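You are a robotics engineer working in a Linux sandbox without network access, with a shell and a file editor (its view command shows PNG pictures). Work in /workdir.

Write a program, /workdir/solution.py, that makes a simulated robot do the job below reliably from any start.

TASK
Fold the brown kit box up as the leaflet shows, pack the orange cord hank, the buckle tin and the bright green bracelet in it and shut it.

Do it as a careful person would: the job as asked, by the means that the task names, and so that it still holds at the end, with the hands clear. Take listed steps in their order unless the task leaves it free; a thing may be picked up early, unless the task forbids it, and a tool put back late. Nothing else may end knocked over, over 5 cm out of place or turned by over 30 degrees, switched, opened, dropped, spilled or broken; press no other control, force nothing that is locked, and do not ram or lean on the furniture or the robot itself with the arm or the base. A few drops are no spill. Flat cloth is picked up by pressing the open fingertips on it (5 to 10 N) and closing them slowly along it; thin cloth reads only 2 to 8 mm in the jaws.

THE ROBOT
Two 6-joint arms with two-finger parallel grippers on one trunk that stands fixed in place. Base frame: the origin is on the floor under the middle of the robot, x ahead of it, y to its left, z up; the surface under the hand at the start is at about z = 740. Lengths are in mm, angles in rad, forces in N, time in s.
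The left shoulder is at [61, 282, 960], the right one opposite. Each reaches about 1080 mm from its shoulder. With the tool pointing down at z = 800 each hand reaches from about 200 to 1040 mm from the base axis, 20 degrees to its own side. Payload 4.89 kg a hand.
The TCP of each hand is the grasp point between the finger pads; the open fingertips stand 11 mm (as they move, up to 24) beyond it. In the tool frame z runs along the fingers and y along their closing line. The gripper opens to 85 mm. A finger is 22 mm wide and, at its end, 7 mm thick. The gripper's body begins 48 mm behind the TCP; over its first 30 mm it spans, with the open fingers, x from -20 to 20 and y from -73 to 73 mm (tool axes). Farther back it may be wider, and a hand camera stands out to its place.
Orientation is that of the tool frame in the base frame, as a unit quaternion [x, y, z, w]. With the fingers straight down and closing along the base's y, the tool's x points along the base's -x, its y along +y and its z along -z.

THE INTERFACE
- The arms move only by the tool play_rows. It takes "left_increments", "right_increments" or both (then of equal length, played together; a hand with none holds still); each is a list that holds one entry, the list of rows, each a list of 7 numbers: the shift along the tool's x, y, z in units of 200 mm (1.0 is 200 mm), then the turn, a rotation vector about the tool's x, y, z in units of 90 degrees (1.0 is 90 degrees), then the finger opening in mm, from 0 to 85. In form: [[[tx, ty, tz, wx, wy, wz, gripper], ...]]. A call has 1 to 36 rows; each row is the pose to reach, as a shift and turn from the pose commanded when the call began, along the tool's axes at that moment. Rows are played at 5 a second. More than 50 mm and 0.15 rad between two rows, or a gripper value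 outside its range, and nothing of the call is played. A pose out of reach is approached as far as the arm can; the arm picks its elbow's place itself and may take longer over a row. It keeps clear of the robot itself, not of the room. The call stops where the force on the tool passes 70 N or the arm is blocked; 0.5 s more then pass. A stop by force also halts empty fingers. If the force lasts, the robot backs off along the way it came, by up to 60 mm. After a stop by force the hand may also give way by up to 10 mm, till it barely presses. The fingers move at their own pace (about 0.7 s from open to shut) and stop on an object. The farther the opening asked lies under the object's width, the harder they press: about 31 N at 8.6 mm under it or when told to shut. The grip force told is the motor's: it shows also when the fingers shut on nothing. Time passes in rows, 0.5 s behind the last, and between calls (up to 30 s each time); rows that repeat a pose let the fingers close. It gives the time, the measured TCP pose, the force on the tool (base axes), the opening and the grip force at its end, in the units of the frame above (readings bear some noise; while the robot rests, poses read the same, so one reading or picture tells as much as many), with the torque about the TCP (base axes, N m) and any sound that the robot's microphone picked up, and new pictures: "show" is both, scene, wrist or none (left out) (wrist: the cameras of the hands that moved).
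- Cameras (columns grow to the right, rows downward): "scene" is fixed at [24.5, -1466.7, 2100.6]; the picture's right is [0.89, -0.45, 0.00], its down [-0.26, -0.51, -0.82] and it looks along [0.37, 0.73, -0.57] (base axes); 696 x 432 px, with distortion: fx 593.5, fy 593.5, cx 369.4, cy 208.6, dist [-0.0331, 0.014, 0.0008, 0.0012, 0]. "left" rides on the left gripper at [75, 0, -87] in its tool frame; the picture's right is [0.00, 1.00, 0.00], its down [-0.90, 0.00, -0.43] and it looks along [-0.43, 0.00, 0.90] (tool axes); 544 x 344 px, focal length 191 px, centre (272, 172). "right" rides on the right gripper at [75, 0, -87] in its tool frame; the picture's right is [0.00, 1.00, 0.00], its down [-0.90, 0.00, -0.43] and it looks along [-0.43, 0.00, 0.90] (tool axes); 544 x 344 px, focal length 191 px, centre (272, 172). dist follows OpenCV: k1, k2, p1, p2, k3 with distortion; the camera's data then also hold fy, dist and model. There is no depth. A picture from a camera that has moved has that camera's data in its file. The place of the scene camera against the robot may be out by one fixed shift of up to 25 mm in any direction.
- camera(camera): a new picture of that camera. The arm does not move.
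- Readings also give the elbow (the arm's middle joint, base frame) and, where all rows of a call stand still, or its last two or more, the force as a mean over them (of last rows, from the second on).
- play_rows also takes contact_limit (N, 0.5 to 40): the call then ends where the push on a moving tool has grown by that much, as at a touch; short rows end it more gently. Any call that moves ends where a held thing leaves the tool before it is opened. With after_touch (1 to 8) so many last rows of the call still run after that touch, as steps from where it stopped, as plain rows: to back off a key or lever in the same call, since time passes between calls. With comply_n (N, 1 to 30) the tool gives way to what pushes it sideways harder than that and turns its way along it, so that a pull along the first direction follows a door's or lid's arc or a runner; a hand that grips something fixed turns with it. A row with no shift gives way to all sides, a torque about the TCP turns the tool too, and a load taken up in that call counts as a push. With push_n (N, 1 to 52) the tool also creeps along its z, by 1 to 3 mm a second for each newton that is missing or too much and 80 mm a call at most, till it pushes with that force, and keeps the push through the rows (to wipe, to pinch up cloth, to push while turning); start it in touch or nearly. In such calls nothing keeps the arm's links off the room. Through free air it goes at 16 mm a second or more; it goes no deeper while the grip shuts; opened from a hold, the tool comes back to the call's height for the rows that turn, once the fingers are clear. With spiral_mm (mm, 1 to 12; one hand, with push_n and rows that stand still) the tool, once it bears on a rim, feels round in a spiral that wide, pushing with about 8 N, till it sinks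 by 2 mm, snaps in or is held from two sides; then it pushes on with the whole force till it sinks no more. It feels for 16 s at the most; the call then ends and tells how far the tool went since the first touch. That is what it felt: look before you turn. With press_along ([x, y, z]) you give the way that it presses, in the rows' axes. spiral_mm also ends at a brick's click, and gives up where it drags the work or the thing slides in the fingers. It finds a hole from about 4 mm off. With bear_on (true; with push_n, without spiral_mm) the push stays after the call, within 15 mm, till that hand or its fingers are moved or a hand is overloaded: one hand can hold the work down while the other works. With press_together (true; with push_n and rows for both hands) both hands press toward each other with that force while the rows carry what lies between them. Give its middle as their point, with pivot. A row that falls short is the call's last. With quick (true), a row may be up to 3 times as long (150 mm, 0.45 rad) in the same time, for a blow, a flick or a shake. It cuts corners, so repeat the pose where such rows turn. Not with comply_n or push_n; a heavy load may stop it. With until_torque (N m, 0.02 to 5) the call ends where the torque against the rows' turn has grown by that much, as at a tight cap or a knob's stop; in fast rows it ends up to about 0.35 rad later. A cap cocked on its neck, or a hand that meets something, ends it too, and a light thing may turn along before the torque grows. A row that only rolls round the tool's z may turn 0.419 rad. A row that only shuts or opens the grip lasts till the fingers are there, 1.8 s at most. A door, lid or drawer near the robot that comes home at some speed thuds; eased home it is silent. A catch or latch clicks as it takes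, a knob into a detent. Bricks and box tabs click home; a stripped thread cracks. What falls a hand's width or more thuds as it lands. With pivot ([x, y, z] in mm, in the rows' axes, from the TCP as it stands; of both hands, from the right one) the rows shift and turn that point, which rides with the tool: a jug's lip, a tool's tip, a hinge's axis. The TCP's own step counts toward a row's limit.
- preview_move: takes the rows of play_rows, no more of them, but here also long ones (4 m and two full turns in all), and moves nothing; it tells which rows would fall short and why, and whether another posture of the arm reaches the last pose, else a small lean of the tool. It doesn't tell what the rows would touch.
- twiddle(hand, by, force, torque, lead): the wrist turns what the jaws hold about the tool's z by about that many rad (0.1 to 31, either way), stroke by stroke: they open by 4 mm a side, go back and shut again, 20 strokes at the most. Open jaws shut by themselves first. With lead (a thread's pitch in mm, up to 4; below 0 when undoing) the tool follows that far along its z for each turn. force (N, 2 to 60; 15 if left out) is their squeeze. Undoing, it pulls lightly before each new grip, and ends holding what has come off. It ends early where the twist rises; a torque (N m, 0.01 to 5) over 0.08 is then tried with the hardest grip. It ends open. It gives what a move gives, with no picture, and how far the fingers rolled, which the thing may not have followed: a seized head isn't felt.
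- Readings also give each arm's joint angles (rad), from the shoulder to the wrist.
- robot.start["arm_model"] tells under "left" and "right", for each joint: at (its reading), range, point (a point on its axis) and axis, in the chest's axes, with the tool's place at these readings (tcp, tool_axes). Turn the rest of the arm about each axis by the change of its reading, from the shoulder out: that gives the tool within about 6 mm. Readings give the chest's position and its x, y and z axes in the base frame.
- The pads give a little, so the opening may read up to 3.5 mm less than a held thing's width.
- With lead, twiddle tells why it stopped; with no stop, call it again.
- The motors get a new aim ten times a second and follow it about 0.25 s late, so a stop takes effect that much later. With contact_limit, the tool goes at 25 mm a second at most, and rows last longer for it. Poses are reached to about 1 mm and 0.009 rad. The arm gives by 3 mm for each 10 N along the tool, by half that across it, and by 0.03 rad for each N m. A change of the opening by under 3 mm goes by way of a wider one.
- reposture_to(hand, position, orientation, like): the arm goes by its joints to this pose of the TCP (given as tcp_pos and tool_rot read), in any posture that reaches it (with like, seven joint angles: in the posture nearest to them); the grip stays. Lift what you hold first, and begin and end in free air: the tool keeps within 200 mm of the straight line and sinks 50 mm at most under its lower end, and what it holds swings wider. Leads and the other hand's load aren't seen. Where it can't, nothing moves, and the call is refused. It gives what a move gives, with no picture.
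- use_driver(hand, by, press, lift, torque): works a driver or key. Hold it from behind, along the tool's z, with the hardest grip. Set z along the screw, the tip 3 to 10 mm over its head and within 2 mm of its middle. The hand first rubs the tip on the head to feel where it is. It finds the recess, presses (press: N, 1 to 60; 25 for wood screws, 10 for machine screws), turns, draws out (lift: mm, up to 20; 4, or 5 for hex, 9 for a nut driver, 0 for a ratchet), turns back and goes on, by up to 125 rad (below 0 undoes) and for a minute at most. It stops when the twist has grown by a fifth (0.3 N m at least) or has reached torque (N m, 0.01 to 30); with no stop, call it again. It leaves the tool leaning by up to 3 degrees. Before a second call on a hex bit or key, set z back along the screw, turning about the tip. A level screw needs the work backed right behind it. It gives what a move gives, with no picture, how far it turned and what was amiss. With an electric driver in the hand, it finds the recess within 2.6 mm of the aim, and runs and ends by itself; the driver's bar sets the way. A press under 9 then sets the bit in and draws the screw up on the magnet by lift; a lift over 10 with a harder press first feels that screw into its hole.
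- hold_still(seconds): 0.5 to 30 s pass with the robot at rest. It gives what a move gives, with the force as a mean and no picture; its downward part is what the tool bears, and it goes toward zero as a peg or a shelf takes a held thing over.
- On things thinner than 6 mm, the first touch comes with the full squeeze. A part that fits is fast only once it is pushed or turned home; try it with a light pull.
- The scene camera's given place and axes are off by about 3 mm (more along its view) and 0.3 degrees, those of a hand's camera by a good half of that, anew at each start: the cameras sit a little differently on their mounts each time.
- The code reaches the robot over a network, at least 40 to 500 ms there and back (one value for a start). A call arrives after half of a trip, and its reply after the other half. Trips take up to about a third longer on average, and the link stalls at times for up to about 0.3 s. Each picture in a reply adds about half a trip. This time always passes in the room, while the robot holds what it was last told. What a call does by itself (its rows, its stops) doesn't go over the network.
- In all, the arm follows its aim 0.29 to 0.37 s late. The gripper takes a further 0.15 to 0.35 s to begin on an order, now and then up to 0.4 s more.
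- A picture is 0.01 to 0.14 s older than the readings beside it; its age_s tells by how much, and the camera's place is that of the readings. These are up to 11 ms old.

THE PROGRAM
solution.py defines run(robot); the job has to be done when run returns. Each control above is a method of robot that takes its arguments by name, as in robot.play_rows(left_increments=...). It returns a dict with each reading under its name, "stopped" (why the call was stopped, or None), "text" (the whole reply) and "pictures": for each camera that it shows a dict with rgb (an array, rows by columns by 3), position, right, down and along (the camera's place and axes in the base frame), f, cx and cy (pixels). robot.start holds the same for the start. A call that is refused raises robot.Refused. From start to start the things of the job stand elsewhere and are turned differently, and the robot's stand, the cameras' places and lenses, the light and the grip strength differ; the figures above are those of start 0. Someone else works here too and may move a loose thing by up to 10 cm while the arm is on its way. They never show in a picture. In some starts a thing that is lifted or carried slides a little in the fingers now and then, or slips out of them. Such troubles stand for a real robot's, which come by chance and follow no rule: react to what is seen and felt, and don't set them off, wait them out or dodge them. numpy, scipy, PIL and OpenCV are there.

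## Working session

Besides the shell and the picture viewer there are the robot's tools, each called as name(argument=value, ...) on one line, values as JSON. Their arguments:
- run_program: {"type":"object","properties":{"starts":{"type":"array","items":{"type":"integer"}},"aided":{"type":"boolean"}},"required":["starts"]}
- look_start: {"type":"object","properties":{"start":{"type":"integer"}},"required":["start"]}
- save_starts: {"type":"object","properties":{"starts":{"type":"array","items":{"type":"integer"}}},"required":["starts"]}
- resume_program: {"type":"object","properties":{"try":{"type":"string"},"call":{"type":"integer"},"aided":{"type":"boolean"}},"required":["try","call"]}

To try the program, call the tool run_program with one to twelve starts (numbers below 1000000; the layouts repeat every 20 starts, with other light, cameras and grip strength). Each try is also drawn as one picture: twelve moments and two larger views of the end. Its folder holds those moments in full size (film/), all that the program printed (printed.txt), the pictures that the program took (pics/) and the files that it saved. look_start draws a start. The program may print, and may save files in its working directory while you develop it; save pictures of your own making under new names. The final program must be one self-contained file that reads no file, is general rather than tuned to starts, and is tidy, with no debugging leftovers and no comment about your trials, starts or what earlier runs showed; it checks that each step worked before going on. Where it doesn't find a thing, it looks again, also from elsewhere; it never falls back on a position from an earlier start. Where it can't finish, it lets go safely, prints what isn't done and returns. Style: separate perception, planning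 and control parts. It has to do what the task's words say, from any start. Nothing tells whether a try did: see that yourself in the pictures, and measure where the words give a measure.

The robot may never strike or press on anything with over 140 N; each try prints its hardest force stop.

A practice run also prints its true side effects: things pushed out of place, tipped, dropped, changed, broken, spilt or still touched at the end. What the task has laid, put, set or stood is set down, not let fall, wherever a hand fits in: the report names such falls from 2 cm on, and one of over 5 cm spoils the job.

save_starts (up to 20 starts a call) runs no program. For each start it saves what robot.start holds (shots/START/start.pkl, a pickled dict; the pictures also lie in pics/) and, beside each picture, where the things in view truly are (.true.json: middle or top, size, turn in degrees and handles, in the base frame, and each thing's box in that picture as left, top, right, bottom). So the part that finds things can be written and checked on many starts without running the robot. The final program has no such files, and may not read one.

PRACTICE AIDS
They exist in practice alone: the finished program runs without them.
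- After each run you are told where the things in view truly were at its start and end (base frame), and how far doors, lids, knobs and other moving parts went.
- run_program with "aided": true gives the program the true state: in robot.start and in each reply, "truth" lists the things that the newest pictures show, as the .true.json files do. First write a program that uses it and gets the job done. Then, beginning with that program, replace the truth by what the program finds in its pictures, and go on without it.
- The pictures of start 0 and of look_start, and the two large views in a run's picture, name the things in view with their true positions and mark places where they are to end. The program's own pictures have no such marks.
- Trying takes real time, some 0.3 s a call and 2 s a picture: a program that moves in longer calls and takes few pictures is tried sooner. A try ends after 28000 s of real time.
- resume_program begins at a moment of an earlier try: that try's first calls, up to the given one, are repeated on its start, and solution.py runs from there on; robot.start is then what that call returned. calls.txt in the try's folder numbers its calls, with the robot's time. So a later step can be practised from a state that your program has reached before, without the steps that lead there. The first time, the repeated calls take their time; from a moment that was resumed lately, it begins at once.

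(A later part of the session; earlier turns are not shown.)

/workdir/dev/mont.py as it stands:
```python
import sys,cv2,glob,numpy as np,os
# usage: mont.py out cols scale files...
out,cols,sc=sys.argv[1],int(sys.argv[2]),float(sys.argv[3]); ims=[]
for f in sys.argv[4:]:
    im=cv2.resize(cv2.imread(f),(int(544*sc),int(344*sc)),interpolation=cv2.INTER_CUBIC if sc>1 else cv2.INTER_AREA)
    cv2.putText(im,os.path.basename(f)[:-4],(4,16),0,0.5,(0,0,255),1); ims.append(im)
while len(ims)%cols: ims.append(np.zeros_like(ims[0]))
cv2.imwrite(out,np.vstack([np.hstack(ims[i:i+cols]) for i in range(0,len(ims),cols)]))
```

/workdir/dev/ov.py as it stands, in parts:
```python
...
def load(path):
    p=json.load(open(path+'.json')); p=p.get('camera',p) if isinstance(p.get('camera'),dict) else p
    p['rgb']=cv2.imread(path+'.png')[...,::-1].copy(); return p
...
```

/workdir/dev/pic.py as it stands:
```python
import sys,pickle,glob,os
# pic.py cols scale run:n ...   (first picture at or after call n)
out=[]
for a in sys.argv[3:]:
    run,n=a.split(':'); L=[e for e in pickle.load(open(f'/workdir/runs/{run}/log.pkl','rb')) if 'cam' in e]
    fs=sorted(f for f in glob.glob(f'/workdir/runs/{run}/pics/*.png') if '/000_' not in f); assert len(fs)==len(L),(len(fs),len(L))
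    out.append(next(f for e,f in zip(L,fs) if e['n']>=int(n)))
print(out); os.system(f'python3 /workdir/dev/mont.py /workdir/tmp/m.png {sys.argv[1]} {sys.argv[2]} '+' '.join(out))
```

run_program(starts=[1,2,3,8], aided=true)

```text
start 1: the program ran to its end; ended at 1220 s after 544 calls; force stops 0; side effects: buckle tin was let fall 5 cm into its place; picture: runs/062_start1/film.png
truly, at the start (base frame, mm): brown kit box middle [751.0, 109.0, 741.0], turned -156.0 degrees; orange cord hank middle [881.0, 345.0, 750.0], turned 69.0 degrees; brown kit box inside top [752.0, 108.0, 743.0], turned -156.0 degrees; buckle tin middle [665.0, -174.0, 749.0], turned -18.0 degrees; bright green bracelet middle [827.0, -306.0, 749.0], turned 65.0 degrees; brown kit box right lid wing middle [740.0, -113.0, 741.0], turned to 0.0 degrees (shut 90.0, open 0.0); brown kit box inner wall middle [688.0, 250.0, 741.0], turned to 0.0 degrees (shut 90.0, open 0.0); brown kit box wall top middle [699.0, 225.0, 741.0], turned to -0.0 degrees (shut 90.0, open 0.0); brown kit box right front ear middle [609.0, 158.0, 741.0], turned to -0.0 degrees (shut 90.0, open 0.0); brown kit box front wall middle [710.0, 201.0, 741.0], turned to -0.0 degrees (shut 90.0, open 0.0); brown kit box right back ear middle [691.0, -27.0, 741.0], turned to 0.0 degrees (shut 90.0, open 0.0); brown kit box lid flap middle [867.0, -152.0, 741.0], turned to 0.0 degrees (shut 90.0, open 0.0); brown kit box lid middle [830.0, -69.0, 741.0], turned to 0.0 degrees (shut 90.0, open 0.0); brown kit box right side middle [650.0, 64.0, 741.0], turned to 0.0 degrees (shut 90.0, open 0.0); brown kit box left front ear middle [810.0, 247.0, 741.0], turned to -0.0 degrees (shut 90.0, open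 0.0); brown kit box back wall middle [792.0, 18.0, 741.0], turned to -0.0 degrees (shut 90.0, open 0.0)
truly, at the end (base frame, mm): brown kit box middle [678.0, 52.0, 741.0], turned -178.0 degrees; orange cord hank middle [671.0, -2.0, 753.0], turned 2.0 degrees; brown kit box inside top [678.0, 50.0, 743.0], turned -178.0 degrees; buckle tin middle [634.0, 59.0, 752.0], turned 14.0 degrees; bright green bracelet middle [715.0, 64.0, 752.0], turned 50.0 degrees; brown kit box lid flap middle [680.0, -1.0, 932.0], turned to 8.3 degrees (shut 90.0, open 0.0); brown kit box lid middle [681.0, -32.0, 847.0], turned to 55.5 degrees (shut 90.0, open 0.0); brown kit box right lid wing middle [598.0, -17.0, 844.0], turned to 89.4 degrees (shut 90.0, open 0.0); brown kit box wall top middle [675.0, 125.0, 788.0], turned to 94.1 degrees (shut 90.0, open 0.0); brown kit box left lid wing middle [761.0, -11.0, 844.0], turned to 93.3 degrees (shut 90.0, open 0.0); brown kit box front wall middle [675.0, 129.0, 765.0], turned to 89.4 degrees (shut 90.0, open 0.0); brown kit box inner wall middle [675.0, 121.0, 765.0], turned to 85.0 degrees (shut 90.0, open 0.0)
truly, parts that move: brown kit box right lid wing turns from 90 (shut) to 0 (open) degrees: 0 at the start, -0.1 to 157.8 on the way, 89.4 at the end; brown kit box inner wall turns from 90 (shut) to 0 (open) degrees: 0 at the start, 0 to 109.2 on the way, 85 at the end; brown kit box wall top turns from 90 (shut) to 0 (open) degrees: -0 at the start, -0 to 98.2 on the way, 94.1 at the end; brown kit box right front ear turns from 90 (shut) to 0 (open) degrees: -0 at the start, -55 to 163.3 on the way, 89.6 at the end; brown kit box front wall turns from 90 (shut) to 0 (open) degrees: -0 at the start, -0 to 90.6 on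 the way, 89.4 at the end; brown kit box right back ear turns from 90 (shut) to 0 (open) degrees: 0 at the start, -55 to 161.4 on the way, 89.1 at the end; brown kit box lid flap turns from 90 (shut) to 0 (open) degrees: 0 at the start, -15.1 to 103 on the way, 8.3 at the end; brown kit box lid turns from 90 (shut) to 0 (open) degrees: 0 at the start, -0.2 to 92.4 on the way, 55.5 at the end
Stopped while shutting the lid: the lid does not stay shut. Not done: shutting the lid, pushing the box in from the table's edge

start 2: the program ran to its end; ended at 989 s after 453 calls; force stops 0; side effects: kb bracelet was dropped, not set down; buckle tin was let fall 5 cm into its place; bright green bracelet was let fall 5 cm into its place; picture: runs/062_start2/film.png
truly, at the start (base frame, mm): brown kit box middle [811.0, -11.0, 741.0], turned 20.0 degrees; orange cord hank middle [910.0, 491.0, 750.0], turned -25.0 degrees; brown kit box inside top [810.0, -9.0, 743.0], turned 20.0 degrees; buckle tin middle [721.0, -263.0, 749.0], turned 91.0 degrees; bright green bracelet middle [912.0, -328.0, 749.0], turned 156.0 degrees; brown kit box lid flap middle [711.0, 257.0, 741.0], turned to 0.0 degrees (shut 90.0, open 0.0); brown kit box lid middle [743.0, 172.0, 741.0], turned to 0.0 degrees (shut 90.0, open 0.0); brown kit box left lid wing middle [648.0, 140.0, 741.0], turned to 0.0 degrees (shut 90.0, open 0.0); brown kit box right lid wing middle [835.0, 210.0, 741.0], turned to 0.0 degrees (shut 90.0, open 0.0); brown kit box back wall middle [776.0, 83.0, 741.0], turned to -0.0 degrees (shut 90.0, open 0.0); brown kit box left back ear middle [673.0, 44.0, 741.0], turned to 0.0 degrees (shut 90.0, open 0.0); brown kit box right back ear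 middle [879.0, 121.0, 741.0], turned to 0.0 degrees (shut 90.0, open 0.0); brown kit box left front ear middle [744.0, -145.0, 741.0], turned to -0.0 degrees (shut 90.0, open 0.0); brown kit box left side middle [708.0, -49.0, 741.0], turned to 0.0 degrees (shut 90.0, open 0.0); brown kit box inner wall middle [865.0, -155.0, 741.0], turned to 0.0 degrees (shut 90.0, open 0.0); brown kit box right side middle [914.0, 28.0, 741.0], turned to 0.0 degrees (shut 90.0, open 0.0)
truly, at the end (base frame, mm): brown kit box middle [700.0, -9.0, 741.0], turned -1.0 degrees; brown kit box inside top [700.0, -8.0, 743.0], turned -1.0 degrees; brown kit box wall top middle [699.0, -83.0, 789.0], turned to 89.1 degrees (shut 90.0, open 0.0)
truly, parts that move: brown kit box lid flap turns from 90 (shut) to 0 (open) degrees: 0 at the start, 0 to 117.8 on the way, 85.7 at the end; brown kit box lid turns from 90 (shut) to 0 (open) degrees: 0 at the start, -0.2 to 93.9 on the way, 93.9 at the end; brown kit box left lid wing turns from 90 (shut) to 0 (open) degrees: 0 at the start, -1.2 to 161.4 on the way, 94.8 at the end; brown kit box right lid wing turns from 90 (shut) to 0 (open) degrees: 0 at the start, 0 to 158.1 on the way, 93 at the end; brown kit box back wall turns from 90 (shut) to 0 (open) degrees: -0 at the start, -1 to 90.6 on the way, 87.4 at the end; brown kit box left back ear turns from 90 (shut) to 0 (open) degrees: 0 at the start, -53.4 to 162.7 on the way, 89.4 at the end; brown kit box right back ear turns from 90 (shut) to 0 (open) degrees: 0 at the start, -33.6 to 163.2 on the way, 89.5 at the end; brown kit box left front ear turns from 90 (shut) to 0 (open) degrees: -0 at the start, -53.4 to 164.6 on the way, 89.6 at the end
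The box is folded, packed and shut.

start 3: the program ran to its end; ended at 978 s after 420 calls; force stops 0; side effects: kb hank was dropped, not set down; kb bracelet was dropped, not set down; orange cord hank was let fall 5 cm into its place; buckle tin was let fall 5 cm into its place; bright green bracelet was let fall 6 cm into its place; picture: runs/062_start3/film.png
truly, at the start (base frame, mm): brown kit box middle [774.0, 43.0, 741.0], turned 159.0 degrees; orange cord hank middle [866.0, 345.0, 750.0], turned -116.0 degrees; brown kit box inside top [774.0, 41.0, 743.0], turned 159.0 degrees; buckle tin middle [709.0, -350.0, 749.0], turned 14.0 degrees; bright green bracelet middle [967.0, -113.0, 749.0], turned -45.0 degrees; brown kit box lid flap middle [670.0, -223.0, 741.0], turned to 0.0 degrees (shut 90.0, open 0.0); brown kit box right front ear middle [709.0, 178.0, 741.0], turned to -0.0 degrees (shut 90.0, open 0.0); brown kit box right side middle [672.0, 83.0, 741.0], turned to -0.0 degrees (shut 90.0, open 0.0); brown kit box left lid wing middle [795.0, -178.0, 741.0], turned to 0.0 degrees (shut 90.0, open 0.0); brown kit box lid middle [703.0, -139.0, 741.0], turned to -0.0 degrees (shut 90.0, open 0.0); brown kit box front wall middle [811.0, 136.0, 741.0], turned to -0.0 degrees (shut 90.0, open 0.0); brown kit box wall top middle [821.0, 161.0, 741.0], turned to -0.0 degrees (shut 90.0, open 0.0); brown kit box inner wall middle [830.0, 186.0, 741.0], turned to 0.0 degrees (shut 90.0, open 0.0); brown kit box right lid wing middle [609.0, -105.0, 741.0], turned to 0.0 degrees (shut 90.0, open 0.0); brown kit box right back ear middle [636.0, -10.0, 741.0], turned to 0.0 degrees (shut 90.0, open 0.0); brown kit box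 back wall middle [738.0, -51.0, 741.0], turned to -0.0 degrees (shut 90.0, open 0.0)
truly, at the end (base frame, mm): brown kit box middle [741.0, 14.0, 741.0], turned -178.0 degrees; brown kit box inside top [741.0, 13.0, 743.0], turned -178.0 degrees
truly, parts that move: brown kit box lid flap turns from 90 (shut) to 0 (open) degrees: 0 at the start, 0 to 116.4 on the way, 85.7 at the end; brown kit box right front ear turns from 90 (shut) to 0 (open) degrees: -0 at the start, -52.8 to 164.3 on the way, 89.6 at the end; brown kit box right side turns from 90 (shut) to 0 (open) degrees: -0 at the start, -2.5 to 152.8 on the way, 90.9 at the end; brown kit box left lid wing turns from 90 (shut) to 0 (open) degrees: 0 at the start, 0 to 160.6 on the way, 93.3 at the end; brown kit box lid turns from 90 (shut) to 0 (open) degrees: -0 at the start, -0.3 to 94 on the way, 94 at the end; brown kit box front wall turns from 90 (shut) to 0 (open) degrees: -0 at the start, -0 to 90.5 on the way, 89.4 at the end; brown kit box wall top turns from 90 (shut) to 0 (open) degrees: -0 at the start, -0 to 97.4 on the way, 90.3 at the end; brown kit box inner wall turns from 90 (shut) to 0 (open) degrees: 0 at the start, 0 to 109.1 on the way, 88.9 at the end
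The box is folded, packed and shut.

start 8: the program ran to its end; ended at 942 s after 408 calls; force stops 0; side effects: kb tin was dropped, not set down; buckle tin was let fall 5 cm into its place; bright green bracelet was let fall 4 cm into its place; picture: runs/062_start8/film.png
truly, at the start (base frame, mm): brown kit box middle [780.0, 58.0, 741.0], turned 11.0 degrees; orange cord hank middle [885.0, 441.0, 750.0], turned 74.0 degrees; brown kit box inside top [779.0, 59.0, 743.0], turned 11.0 degrees; buckle tin middle [790.0, -182.0, 749.0], turned -62.0 degrees; bright green bracelet middle [781.0, -310.0, 749.0], turned -130.0 degrees; brown kit box left lid wing middle [645.0, 234.0, 741.0], turned to 0.0 degrees (shut 90.0, open 0.0); brown kit box lid flap middle [726.0, 338.0, 741.0], turned to 0.0 degrees (shut 90.0, open 0.0); brown kit box left front ear middle [691.0, -63.0, 741.0], turned to -0.0 degrees (shut 90.0, open 0.0); brown kit box left back ear middle [653.0, 135.0, 741.0], turned to 0.0 degrees (shut 90.0, open 0.0); brown kit box lid middle [743.0, 250.0, 741.0], turned to 0.0 degrees (shut 90.0, open 0.0); brown kit box back wall middle [761.0, 156.0, 741.0], turned to -0.0 degrees (shut 90.0, open 0.0); brown kit box inner wall middle [809.0, -93.0, 741.0], turned to 0.0 degrees (shut 90.0, open 0.0); brown kit box left side middle [672.0, 37.0, 741.0], turned to 0.0 degrees (shut 90.0, open 0.0); brown kit box wall top middle [804.0, -67.0, 741.0], turned to -0.0 degrees (shut 90.0, open 0.0); brown kit box right lid wing middle [841.0, 271.0, 741.0], turned to 0.0 degrees (shut 90.0, open 0.0); brown kit box front wall middle [799.0, -41.0, 741.0], turned to -0.0 degrees (shut 90.0, open 0.0)
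truly, at the end (base frame, mm): brown kit box inside top [680.0, -7.0, 743.0], turned 1.0 degrees; brown kit box wall top middle [681.0, -82.0, 788.0], turned to 90.8 degrees (shut 90.0, open 0.0)
truly, parts that move: brown kit box left lid wing turns from 90 (shut) to 0 (open) degrees: 0 at the start, -0.1 to 161.4 on the way, 94.7 at the end; brown kit box lid flap turns from 90 (shut) to 0 (open) degrees: 0 at the start, 0 to 110.8 on the way, 85.6 at the end; brown kit box left front ear turns from 90 (shut) to 0 (open) degrees: -0 at the start, -53.7 to 164.8 on the way, 89.6 at the end; brown kit box left back ear turns from 90 (shut) to 0 (open) degrees: 0 at the start, -53.7 to 163.7 on the way, 89.4 at the end; brown kit box lid turns from 90 (shut) to 0 (open) degrees: 0 at the start, -0.2 to 94.1 on the way, 94.1 at the end; brown kit box back wall turns from 90 (shut) to 0 (open) degrees: -0 at the start, -0.7 to 90.6 on the way, 87.4 at the end; brown kit box inner wall turns from 90 (shut) to 0 (open) degrees: 0 at the start, 0 to 108.6 on the way, 88.4 at the end; brown kit box left side turns from 90 (shut) to 0 (open) degrees: 0 at the start, -0.1 to 153.7 on the way, 90.4 at the end
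The box is folded, packed and shut.
```

```bash
cd /workdir && for r in 1 2 3 8; do echo == $r; awk '/DROPPED|picked/{f=1} f' runs/062_start$r/dbg.txt | awk -F'[# ]' '$2>200' | grep -v -e '^#[0-9]* [0-9]*s box' | cut -c1-170 | head -50; done
```

```text
== 1
#236 580s thing hank l [880.9 343.6] err[-0.1 -1.4] z750 tilt0 0
#239 586s picked hank left [249.   0.   0.   0.] w 28.9
#243 598s DROPPED hank
#247 604s thing hank l [666.2 -48.4] err[ 0.2 -1.4] z753 tilt0 0
#253 612s thing hank r [665.  -48.4] err[-1.  -1.4] z753 tilt0 0
#256 619s picked hank right [-179.    0.    0.    0.] w 29.3
#266 634s thing hank r [667.2 -50.8] err[ 1.2 -1.8] z753 tilt0 0
#271 642s thing tin r [ 660.2 -400.9] err[ 0.2 -0.9] z749 tilt0
#274 648s picked tin right [180   0   0   0] w 49.7
#279 664s DROPPED tin
#283 670s thing tin r [630.9   6.7] err[-0.1 -1.3] z752 tilt0
#288 677s thing tin l [630.3   6.6] err[-0.7 -1.4] z752 tilt0
#291 684s picked tin left [150   0   0   0] w 49.3
#301 699s thing tin l [632.4   9. ] err[ 2.4 -1. ] z752 tilt0
#306 706s thing bracelet r [ 819.1 -381.8] err[ 0.1 -2.8] z749 tilt0
#309 713s picked bracelet right [180   0   0   0] w 66.6
#311 717s >>  row 16 (right hand): the held thing left the tool
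#313 719s !! carry stopped in row 16 (right hand): the held thing left the tool; the commanded pose is now the measured one
#317 725s thing bracelet r [ 882.5 -312.6] err[-0.5 -3.6] z749 tilt0
#322 732s thing bracelet r [ 882.7 -312.1] err[-0.3 -3.1] z749 tilt0
#325 739s picked bracelet right [180   0   0   0] w 63.9
#329 750s DROPPED bracelet
#333 756s thing bracelet r [711.1   9. ] err[ 0.1 -3. ] z752 tilt0
#338 764s thing bracelet l [710.4  10.5] err[-0.6 -1.5] z752 tilt0
#341 770s picked bracelet left [210   0   8   0] w 63.6
#350 787s thing bracelet l [760.  259.6] err[-1.  -1.4] z749 tilt0
#352 790s thing bracelet l [760.5 258.7] err[-0.5 -2.3] z749 tilt0
#355 797s picked bracelet left [180   0   0   0] w 62.5
#365 814s thing bracelet l [712.7  11. ] err[ 1.7 -3. ] z752 tilt0
#372 825s thing hank l [666.3 -53.1] err[ 0.3 -1.1] z753 tilt0 -0
#372 825s thing tin l [630.6   8.6] err[-0.4 -1.4] z752 tilt0
#372 825s thing bracelet l [710.8  10.7] err[-0.2 -3.3] z752 tilt0
#392 871s >>  row 9 (right hand): the held thing left the tool
#428 958s >>  row 8 (right hand): the held thing left the tool
#461 1031s >>  row 6 (right hand): the held thing left the tool
#494 1105s >>  row 9 (right hand): the held thing left the tool
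#527 1179s >>  row 10 (right hand): the held thing left the tool
#544 1220s end fw=89 iw=85 llw=93 lid=56 lf=8 rfe=90 rlw=89 wt=94 cpu 40
== 2
#248 592s thing hank l [910. 491.] err[-0.  0.] z750 tilt0 -0
#251 599s picked hank left [155. -10.   8.   0.] w 30.5
#260 614s thing hank l [861.5 421. ] err[-0.5 -0. ] z750 tilt0 0
#263 618s thing hank l [861.3 420.7] err[-0.7 -0.3] z750 tilt0 1
#266 624s picked hank left [156.   0.   0.   0.] w 29.2
#271 639s DROPPED hank
#275 644s thing hank l [666.9  49. ] err[0.9 0. ] z753 tilt0 1
#281 652s thing hank l [666.2  48.9] err[ 0.2 -0.1] z753 tilt0 1
#284 659s picked hank left [179.   0.   0.   0.] w 29.1
#294 674s thing hank l [664.1  53.6] err[2.1 0.6] z753 tilt0 1
#299 681s thing tin r [ 760.7 -280.2] err[1.7 0.8] z749 tilt0
#302 688s picked tin right [180   0   0   0] w 49.1
#306 698s DROPPED tin
#310 704s thing tin r [629.8 -12. ] err[1.8 1. ] z752 tilt0
#317 713s thing tin r [628.4 -12.3] err[0.4 0.7] z752 tilt0
#320 720s picked tin right [210 -10   0   0] w 49.0
#329 737s thing tin r [ 759.8 -239.7] err[1.8 1.3] z749 tilt0
#331 740s thing tin r [ 760.  -239.7] err[2.  1.3] z749 tilt0
#334 747s picked tin right [180   0   0   0] w 49.2
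#344 765s thing tin r [630.4 -10.9] err[2.4 0.1] z752 tilt0
#350 774s thing bracelet r [ 915.6 -328.3] err[ 3.6 -0.3] z749 tilt0
#353 780s picked bracelet right [180   0   0   0] w 63.2
#357 791s DROPPED bracelet
#361 797s thing bracelet r [711.6  -5.8] err[ 4.6 -0.8] z752 tilt0
#368 808s thing bracelet r [708.9  -5.9] err[ 1.9 -0.9] z752 tilt0
#371 815s picked bracelet right [330 -10   0   0] w 63.2
#380 832s thing bracelet r [ 901.7 -138.9] err[1.7 0.1] z749 tilt0
#382 838s thing bracelet r [ 903.1 -139.1] err[ 3.1 -0.1] z749 tilt0
#385 845s picked bracelet right [180   0   0   0] w 62.7
#395 863s thing bracelet r [710.  -10.9] err[5.  0.1] z752 tilt0
#404 875s thing hank r [663.2  53.8] err[1.2 0.8] z753 tilt0 0
#404 875s thing tin r [628.8 -11.3] err[ 0.8 -0.3] z752 tilt0
#404 875s thing bracelet r [709.  -11.1] err[ 4.  -0.1] z752 tilt0
#427 923s >>  row 4 (left hand): the held thing left the tool
#453 988s end wt=89 cpu 31
== 3
#223 566s thing hank l [865.9 344.4] err[-0.1 -0.6] z750 tilt0 0
#230 579s thing hank l [807.5 357.7] err[-0.5 -0.3] z750 tilt0 -0
#232 582s thing hank l [807.4 357.2] err[-0.6 -0.8] z750 tilt0 -1
#235 588s picked hank left [244.   0.   0.   0.] w 29.3
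#239 600s DROPPED hank
#243 606s thing hank l [677.6 -42.6] err[1.6 0.4] z753 tilt0 -0
#248 614s thing hank r [676.5 -42.5] err[0.5 0.5] z753 tilt0 -1
#251 620s picked hank right [-179.    0.    0.    0.] w 28.7
#261 636s thing hank r [677.2 -43.4] err[2.2 0.6] z753 tilt0 0
#266 643s thing tin r [ 700.4 -400. ] err[1.4 0. ] z749 tilt0
#269 650s picked tin right [180   0   0   0] w 49.0
#274 666s DROPPED tin
#278 672s thing tin r [645.3  13.5] err[2.3 0.5] z752 tilt0
#283 679s thing tin l [642.   13.2] err[-1.   0.2] z752 tilt0
#286 686s picked tin left [135 -20   0   0] w 49.8
#295 704s thing tin l [780.9 240.6] err[0.9 0.6] z749 tilt0
#297 707s thing tin l [781.8 239.8] err[ 1.8 -0.2] z749 tilt0
#300 714s picked tin left [180   0   0   0] w 49.0
#310 732s thing tin l [644.1  15.1] err[2.1 0.1] z752 tilt0
#315 741s thing bracelet r [ 966.6 -113.6] err[-0.4 -0.6] z749 tilt0
#318 748s picked bracelet right [ 45 -10   0   0] w 70.0
#327 763s thing bracelet r [ 919.7 -199.3] err[-1.3 -0.3] z749 tilt0
#329 768s thing bracelet r [ 921.3 -198.2] err[0.3 0.8] z749 tilt0
#332 775s picked bracelet right [180   0   0   0] w 61.7
#336 786s DROPPED bracelet
#340 792s thing bracelet r [721.9  14. ] err[0.9 1. ] z752 tilt0
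#345 801s thing bracelet l [718.9  14.1] err[-2.1  1.1] z752 tilt0
#348 808s picked bracelet left [ 45 -20   0   0] w 70.2
#357 826s thing bracelet l [919.3 161.4] err[-0.7  1.4] z749 tilt0
#359 831s thing bracelet l [920.2 161.4] err[0.2 1.4] z749 tilt0
#362 838s picked bracelet left [180   0   0   0] w 62.1
#372 857s thing bracelet l [722.  17.] err[1. 1.] z752 tilt0
#378 866s thing hank l [674.4 -46.6] err[-0.6 -0.6] z753 tilt0 -1
#378 866s thing tin l [640.6  15.2] err[-0.4  0.2] z752 tilt0
#378 866s thing bracelet l [719.3  17. ] err[-1.7  1. ] z752 tilt0
#398 913s >>  row 5 (right hand): the held thing left the tool
#420 978s end  cpu 30
== 8
#236 588s thing hank l [885.2 440.3] err[ 0.2 -0.7] z750 tilt0 0
#239 594s picked hank left [254.   0.   0.   0.] w 29.2
#244 611s DROPPED hank
#248 616s thing hank l [672.6  47.4] err[0.6 0.4] z753 tilt0 1
#255 625s thing hank l [671.6  47.7] err[-0.4  0.7] z753 tilt0 -0
#258 632s picked hank left [-180.    0.    0.    0.] w 28.8
#268 648s thing hank l [668.   48.7] err[-0.   0.7] z753 tilt0 1
#275 658s thing tin r [ 880.  -219.2] err[1.  0.8] z749 tilt0
#278 664s picked tin right [180   0   0   0] w 48.8
#282 676s DROPPED tin
#286 682s thing tin r [635.4  -9.4] err[-0.6  1.6] z752 tilt0
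#292 690s thing tin r [635. -10.] err[-1.  1.] z752 tilt0
#295 697s picked tin right [225 -20   0   0] w 49.1
#304 716s thing tin r [ 662.3 -379.5] err[0.3 0.5] z749 tilt0
#306 719s thing tin r [ 663.1 -379.2] err[1.1 0.8] z749 tilt0
#309 726s picked tin right [180   0   0   0] w 48.9
#319 746s thing tin r [637.1 -10.2] err[0.1 1.8] z752 tilt0
#324 753s thing bracelet r [ 783.  -307.6] err[2.  2.4] z749 tilt0
#327 760s picked bracelet right [180   0   0   0] w 63.0
#331 770s DROPPED bracelet
#335 776s thing bracelet r [718.4 -10. ] err[3.4 2. ] z752 tilt0
#340 786s thing bracelet r [716.2  -9.4] err[1.2 2.6] z752 tilt0
#343 792s picked bracelet right [330 -20   0   0] w 68.9
#352 810s thing bracelet r [ 782.4 -237.6] err[1.4 2.4] z749 tilt0
#354 816s thing bracelet r [ 783.3 -237.7] err[2.3 2.3] z749 tilt0
#357 823s picked bracelet right [180   0   0   0] w 61.9
#367 842s thing bracelet r [717.1 -10.3] err[4.1 2.7] z752 tilt0
#373 852s thing hank r [667.5  53.9] err[0.5 1.9] z753 tilt0 1
#373 852s thing tin r [636.9 -10.5] err[-0.1  1.5] z752 tilt0
#373 852s thing bracelet r [715.7 -10. ] err[2.7 3. ] z752 tilt0
#393 899s >>  row 4 (left hand): the held thing left the tool
#408 942s end wt=91 cpu 29
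```

```bash
cd /workdir && awk -F'[# ]' '$2>335' runs/062_start1/dbg.txt | cut -c1-220
```

```text
#336 760s box lr [674.7   0.4] -88.9 q0.97 err[0.6 1.7] 0.1 t0 
#338 764s thing bracelet l [710.4  10.5] err[-0.6 -1.5] z752 tilt0
#341 770s picked bracelet left [210   0   8   0] w 63.6
#350 787s thing bracelet l [760.  259.6] err[-1.  -1.4] z749 tilt0
#352 790s thing bracelet l [760.5 258.7] err[-0.5 -2.3] z749 tilt0
#355 797s picked bracelet left [180   0   0   0] w 62.5
#356 797s box r [674.7   0.6] -88.9 q0.99 err[0.7 0.4] 0.1 t0 
#365 814s thing bracelet l [712.7  11. ] err[ 1.7 -3. ] z752 tilt0
#369 819s box lr [674.9  -0.1] -89.0 q0.98 err[0.8 1.2] -0.0 t0 
#372 825s thing hank l [666.3 -53.1] err[ 0.3 -1.1] z753 tilt0 -0
#372 825s thing tin l [630.6   8.6] err[-0.4 -1.4] z752 tilt0
#372 825s thing bracelet l [710.8  10.7] err[-0.2 -3.3] z752 tilt0
#376 832s box lr [674.3  -0.2] -88.9 q0.90 err[0.3 1.2] 0.1 t0 
#380 837s box r [675.2   0. ] -89.0 q0.94 err[0.2 1. ] -0.0 t0 
#392 871s >>  row 9 (right hand): the held thing left the tool
#407 905s box lr [676.1  13.7] -89.1 q0.81 err[1.1 0.3] -0.1 t0 
#412 916s box lr [674.6  12.8] -88.8 q0.78 err[-0.4  1.2] 0.2 t0 
#416 921s box r [675.4  14.8] -88.8 q0.87 err[-0.6 -0.8] 0.2 t0 
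#428 958s >>  row 8 (right hand): the held thing left the tool
#440 981s box lr [676.7  21.2] -88.6 q0.83 err[0.7 0.8] -0.6 t0 
#445 992s box lr [675.4  20.6] -88.4 q0.78 err[-0.6  1.4] -0.4 t0 
#449 997s box r [675.9  23.6] -88.5 q0.87 err[-0.  -1.6] -0.5 t0 
#461 1031s >>  row 6 (right hand): the held thing left the tool
#473 1054s box lr [677.7  31.9] -88.4 q0.72 err[0.7 0.1] -0.4 t0 
#478 1065s box lr [676.3  30.7] -88.5 q0.82 err[-0.8  1.3] -0.5 t0 
#482 1070s box r [676.9  33.5] -88.5 q0.87 err[-0.  -1.5] -0.5 t0 
#494 1105s >>  row 9 (right hand): the held thing left the tool
#506 1128s box lr [677.4  38.6] -88.4 q0.74 err[0.4 0.4] -0.4 t0 
#511 1139s box lr [676.4  37.9] -88.2 q0.77 err[-0.6  1.1] -0.2 t0 
#515 1145s box r [676.9  40.6] -88.2 q0.86 err[-0.  -1.6] -0.2 t0 
#527 1179s >>  row 10 (right hand): the held thing left the tool
#542 1214s box lr [678.7  51.3] -88.0 q0.79 err[0.7 0.7] 0.0 t0 
#544 1220s end fw=89 iw=85 llw=93 lid=56 lf=8 rfe=90 rlw=89 wt=94 cpu 40
```

```bash
cd /workdir && python3 - <<'E'
import pickle
L=pickle.load(open('/workdir/runs/062_start1/log.pkl','rb'))
for e in L:
    if 'cam' in e and 370<=e['n']<=450 and e['truth']:
        print(e['n'],e['cam'],{k:round(t['now']) for k,t in e['truth'].items() if 'now' in t}, e['truth'].get('box',{}).get('centre'))
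E
sed -n 378,408p runs/062_start1/calls.txt | tr '\n' ';'; python3 dev/pic.py 3 1 062_start1:380 062_start1:394 062_start1:403 062_start1:405 062_start1:416 062_start1:430
```

```text
371 left {'lid flap': 59, 'left lid wing': 95, 'wall top': 95, 'lid': 21, 'right lid wing': 93, 'left side': 90, 'inner wall': 85, 'left front ear': 90, 'front wall': 89, 'left back ear': 92, 'right front ear': 90} [674.0, 1.0, 741.0]
375 left {'wall top': 95, 'lid flap': 59, 'front wall': 89, 'inner wall': 85, 'left front ear': 90, 'right front ear': 90, 'left side': 90, 'right side': 90, 'lid': 21, 'left lid wing': 95, 'left back ear': 92} [674.0, 1.0, 741.0]
376 right {'wall top': 95, 'lid flap': 59, 'front wall': 89, 'inner wall': 85, 'left front ear': 90, 'right front ear': 90, 'left side': 90, 'right side': 90, 'lid': 21, 'left lid wing': 95, 'left back ear': 92} [674.0, 1.0, 741.0]
380 right {'wall top': 95, 'front wall': 89, 'inner wall': 85, 'right front ear': 90, 'left front ear': 90, 'lid flap': 59, 'right side': 90, 'left side': 90, 'right back ear': 92, 'left back ear': 92, 'lid': 21} [675.0, 1.0, 742.0]
395 left {'lid flap': 56, 'back wall': 89, 'wall top': 94, 'lid': 82, 'front wall': 89, 'inner wall': 85, 'left back ear': 90, 'right back ear': 90, 'left front ear': 90, 'right front ear': 90, 'left lid wing': 95} [675.0, 12.0, 741.0]
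404 left {'lid flap': 11, 'right lid wing': 93, 'wall top': 94, 'right front ear': 90, 'right side': 90, 'lid': 55, 'inner wall': 85, 'front wall': 89, 'right back ear': 89, 'left lid wing': 95, 'left front ear': 90} [675.0, 14.0, 741.0]
405 right {'lid flap': 11, 'right lid wing': 93, 'wall top': 94, 'right front ear': 90, 'right side': 90, 'lid': 55, 'inner wall': 85, 'front wall': 89, 'right back ear': 89, 'left lid wing': 95, 'left front ear': 90} [675.0, 14.0, 741.0]
406 left {'lid flap': 11, 'right lid wing': 93, 'wall top': 94, 'right front ear': 90, 'right side': 90, 'lid': 55, 'inner wall': 85, 'front wall': 89, 'right back ear': 89, 'left lid wing': 95, 'left front ear': 90} [675.0, 14.0, 741.0]
407 right {'lid flap': 11, 'right lid wing': 93, 'wall top': 94, 'right front ear': 90, 'right side': 90, 'lid': 55, 'inner wall': 85, 'front wall': 89, 'right back ear': 89, 'left lid wing': 95, 'left front ear': 90} [675.0, 14.0, 741.0]
411 left {'wall top': 94, 'front wall': 89, 'inner wall': 85, 'left front ear': 90, 'right front ear': 90, 'lid flap': 11, 'left side': 90, 'right side': 90, 'lid': 55, 'left lid wing': 95, 'right lid wing': 93} [675.0, 14.0, 741.0]
412 right {'wall top': 94, 'front wall': 89, 'inner wall': 85, 'left front ear': 90, 'right front ear': 90, 'lid flap': 11, 'left side': 90, 'right side': 90, 'lid': 55, 'left lid wing': 95, 'right lid wing': 93} [675.0, 14.0, 741.0]
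416 right {'wall top': 94, 'front wall': 90, 'inner wall': 85, 'right front ear': 90, 'left front ear': 90, 'right side': 90, 'left side': 90, 'lid': 55, 'right lid wing': 93, 'left lid wing': 95, 'right back ear': 89} [676.0, 14.0, 741.0]
431 left {'lid flap': 19, 'back wall': 89, 'lid': 77, 'wall top': 94, 'front wall': 89, 'inner wall': 85, 'right back ear': 90, 'left back ear': 90, 'left front ear': 90, 'right front ear': 90, 'left lid wing': 94} [676.0, 22.0, 741.0]
437 left {'lid flap': 19, 'right lid wing': 92, 'wall top': 94, 'right front ear': 90, 'lid': 57, 'right side': 90, 'inner wall': 85, 'front wall': 89, 'right back ear': 89, 'left lid wing': 94, 'left front ear': 90} [676.0, 22.0, 741.0]
438 right {'lid flap': 19, 'right lid wing': 92, 'wall top': 94, 'right front ear': 90, 'lid': 57, 'right side': 90, 'inner wall': 85, 'front wall': 89, 'right back ear': 89, 'left lid wing': 94, 'left front ear': 90} [676.0, 22.0, 741.0]
439 left {'lid flap': 19, 'right lid wing': 92, 'wall top': 94, 'right front ear': 90, 'lid': 57, 'right side': 90, 'inner wall': 85, 'front wall': 89, 'right back ear': 89, 'left lid wing': 94, 'left front ear': 90} [676.0, 22.0, 741.0]
440 right {'lid flap': 19, 'right lid wing': 92, 'wall top': 94, 'right front ear': 90, 'lid': 57, 'right side': 90, 'inner wall': 85, 'front wall': 89, 'right back ear': 89, 'left lid wing': 94, 'left front ear': 90} [676.0, 22.0, 741.0]
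444 left {'wall top': 94, 'front wall': 89, 'inner wall': 85, 'left front ear': 90, 'right front ear': 90, 'lid flap': 19, 'left side': 90, 'right side': 90, 'lid': 57, 'left lid wing': 94, 'right lid wing': 92} [676.0, 22.0, 741.0]
445 right {'wall top': 94, 'front wall': 89, 'inner wall': 85, 'left front ear': 90, 'right front ear': 90, 'lid flap': 19, 'left side': 90, 'right side': 90, 'lid': 57, 'left lid wing': 94, 'right lid wing': 92} [676.0, 22.0, 741.0]
449 right {'wall top': 94, 'front wall': 90, 'inner wall': 85, 'right front ear': 90, 'left front ear': 90, 'right side': 90, 'left side': 90, 'lid': 57, 'right lid wing': 92, 'left lid wing': 94, 'lid flap': 19} [676.0, 22.0, 741.0]
378 835.9 s play_rows;379 837.2 s play_rows;380 837.2 s camera;381 838.9 s play_rows;382 841.4 s play_rows;383 844.7 s play_rows;384 847.8 s play_rows;385 850.3 s play_rows;386 852.2 s play_rows;387 855.1 s play_rows;388 862.6 s play_rows;389 865.5 s play_rows;390 866.9 s play_rows;391 868.4 s play_rows;392 870.6 s play_rows;393 872.0 s hold_still;394 873.3 s play_rows;395 873.3 s camera;396 875.4 s play_rows;397 883.3 s play_rows;398 885.6 s play_rows;399 888.9 s play_rows;400 892.2 s play_rows;401 894.9 s play_rows;402 899.0 s play_rows;403 904.6 s hold_still;404 904.6 s camera;405 904.7 s camera;406 905.6 s camera;407 905.7 s camera;408 909.1 s play_rows;['/workdir/runs/062_start1/pics/429_right.png', '/workdir/runs/062_start1/pics/444_left.png', '/workdir/runs/062_start1/pics/454_left.png', '/workdir/runs/062_start1/pics/455_right.png', '/workdir/runs/062_start1/pics/466_right.png', '/workdir/runs/062_start1/pics/482_left.png']
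```

View /workdir/tmp/m.png

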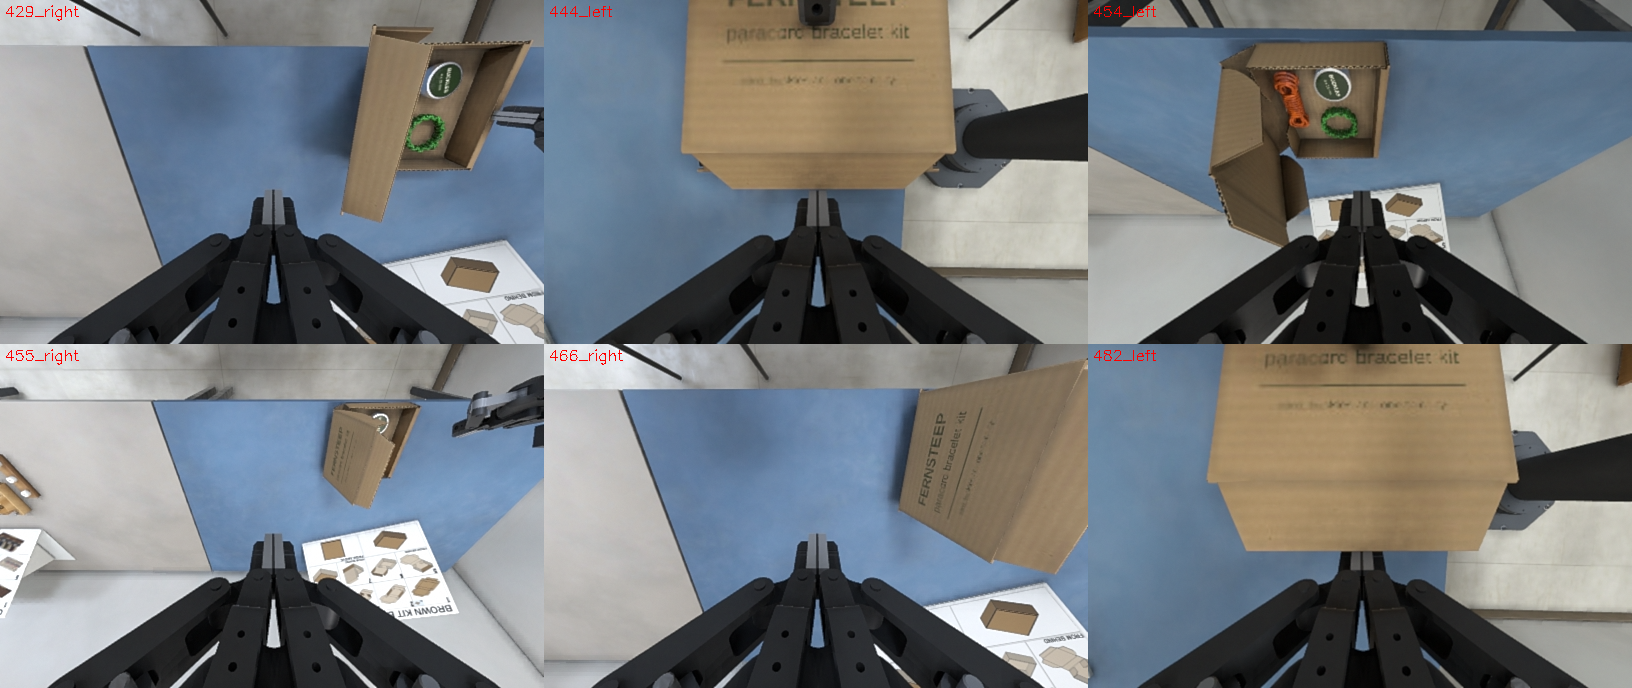

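```bash
cd /workdir && cat dev/common.py | head -60; ls runs | wc -l; ls -d runs/0[4-6]* | tr '\n' ' '
```

```text
def truebox(arms, cam):
    arms.look(cam); b = DBG.T['box']; 
    yaw = b['yaw']
    if 'lid' in DBG.now and 'front wall' in DBG.now and abs(DBG.now['lid']['now'])<2 and abs(DBG.now['front wall']['now'])<2:
        d = np.array(DBG.now['lid']['centre']) - DBG.now['front wall']['centre']; yaw = np.degrees(np.arctan2(d[1], d[0])) - 90
    return Box(b['centre'], yaw + 90, TABLE)

def pressing(pose, newtons):
    return pose.moved(-UP * GIVE * newtons)

def holder(box, hand, u, v, z=CARD, lean=28):
    R = box.tool(90 if hand == box.front else 270, -lean)
    return Pose.at_tip(box.point(u, v, z) - HALF_X * R[:, 0] * -1 + 0, R) 

def hold(arms, box, hand, u, v, newtons=40):
    p = holder(box, hand, u, v)
    arms.travel({hand: p.moved(UP * 15)}, TABLE + 110)
    arms.move(hand, p.moved(UP * 3), pressing(p, newtons), step=4, rest=2)
    arms.bear({hand: UP * newtons})
    DBG.rep(arms, 'hold', box)

def park(box, hand):
    s = 1 if hand == 'left' else -1
    return Pose([620, 330 * s, 980], tool_axes(180))

def drag(arms, box, target):
    def spots(b): return {b.front: holder(b, b.front, 0, -100, lean=15), b.back: holder(b, b.back, 0, 230, lean=15)}
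    s = spots(box)
    arms.travel({h: p.moved(UP * 15) for h, p in s.items()}, TABLE + 110)
    arms.play({h: [p.moved(UP * 3), pressing(p, 20)] for h, p in s.items()}, step=4, rest=2); DBG.rep(arms, 'press', box)
    n = 16
    steps = [spots(Box(box.origin + (target.origin - box.origin) * i / n, box.heading + wrap(target.heading - box.heading) * i / n, TABLE)) for i in range(1, n + 1)]
    arms.play({h: [pressing(q[h], 20) for q in steps] for h in s}, rest=2); DBG.rep(arms, 'dragged', target)
    arms.play({h: [steps[-1][h].moved(UP * 10), steps[-1][h].moved(UP * 150)] for h in s}, step=20)

def lift(arms, hand, c, to=58, push=15.0, below=0.7):
    edge = c.point(c.length, 0, CARD / 2 + below)
    arms.travel({hand: c.finger(edge + c.out * 9 + UP * 12)}, TABLE + 110)
    arms.move(hand, c.finger(edge + c.out * 7), c.finger(edge + c.out * 4), step=4)
    DBG.rep(arms, 'table', c.box)
    bite = push * 0.4
    for _ in range(3):
        arms.move(hand, c.finger(edge - c.out * bite), step=3, rest=3)
        f = arms.force(hand) @ c.out; DBG.rep(arms, 'bite %.1f' % bite, c.box)
        if abs(f - push) < 2.5: break
        bite += np.clip((push - f) * 0.4, -3, 3)
    arms.move(hand, *[c.finger(c.point(c.length - bite, a, CARD / 2) - UP * below) for a in np.linspace(0, to, 11)[1:]], show='wrist')
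    DBG.rep(arms, 'lifted', c.box); DBG.ang()
    arms.move(hand, c.finger(c.point(c.length + 12, to, 0)), c.finger(c.point(c.length + 12, 25, 0)), step=10, show='wrist'); DBG.ang('free')

def overfold(arms, hand, c, start, to, height):
    low = c.point(c.length, start, CARD / 2)
    drop = c.length * sind(72) + CARD / 2 - height
    path = [c.finger(c.point(c.length + 8, 0, -3))]
    for a in np.linspace(start, 72, 5):
        p = c.point(c.length, a, CARD / 2) - UP * drop; p[2] = max(p[2], c.box.origin[2] + 4)
        path.append(c.finger(p))
    for a in np.linspace(90, to, 5):
        r = (height - CARD / 2 + CARD / 2 * cosd(a)) / sind(a)
        path.append(c.finger(c.point(min(r, c.length - 9), a, CARD / 2)))
133
runs/040_start18 runs/041_start18 runs/042_start18 runs/043_start18 runs/044_start0 runs/044_start10 runs/044_start2 runs/044_start5 runs/044_start6 runs/044_start8 runs/044_start9 runs/045_start5 runs/046_start5 runs/047_start11 runs/047_start12 runs/047_start13 runs/047_start14 runs/047_start15 runs/047_start16 runs/047_start18 runs/047_start19 runs/047_start5 runs/048_start20 runs/048_start21 runs/048_start22 runs/048_start23 runs/048_start24 runs/048_start25 runs/048_start27 runs/048_start35 runs/048_start37 runs/048_start39 runs/049_start22 runs/050_start18 runs/051_start18 runs/052_start57 runs/053_start57 runs/054_start22 runs/054_start26 runs/054_start28 runs/054_start29 runs/054_start30 runs/054_start31 runs/054_start32 runs/054_start39 runs/055_start28 runs/055_start39 runs/056_start100 runs/056_start101 runs/056_start102 runs/056_start113 runs/056_start114 runs/056_start115 runs/056_start116 runs/056_start117 runs/056_start118 runs/056_start119 runs/057_start43 runs/057_start44 runs/057_start45 runs/057_start46 runs/057_start47 runs/057_start48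 runs/057_start49 runs/057_start50 runs/057_start51 runs/057_start52 runs/058_start51 runs/059_start45 runs/059_start51 runs/060_start45 runs/060_start51 runs/060_start63 runs/060_start71 runs/061_start103 runs/061_start104 runs/061_start105 runs/061_start106 runs/061_start107 runs/061_start108 runs/061_start109 runs/061_start110 runs/061_start111 runs/061_start112 runs/062_start1 runs/062_start2 runs/062_start3 runs/062_start8 
```

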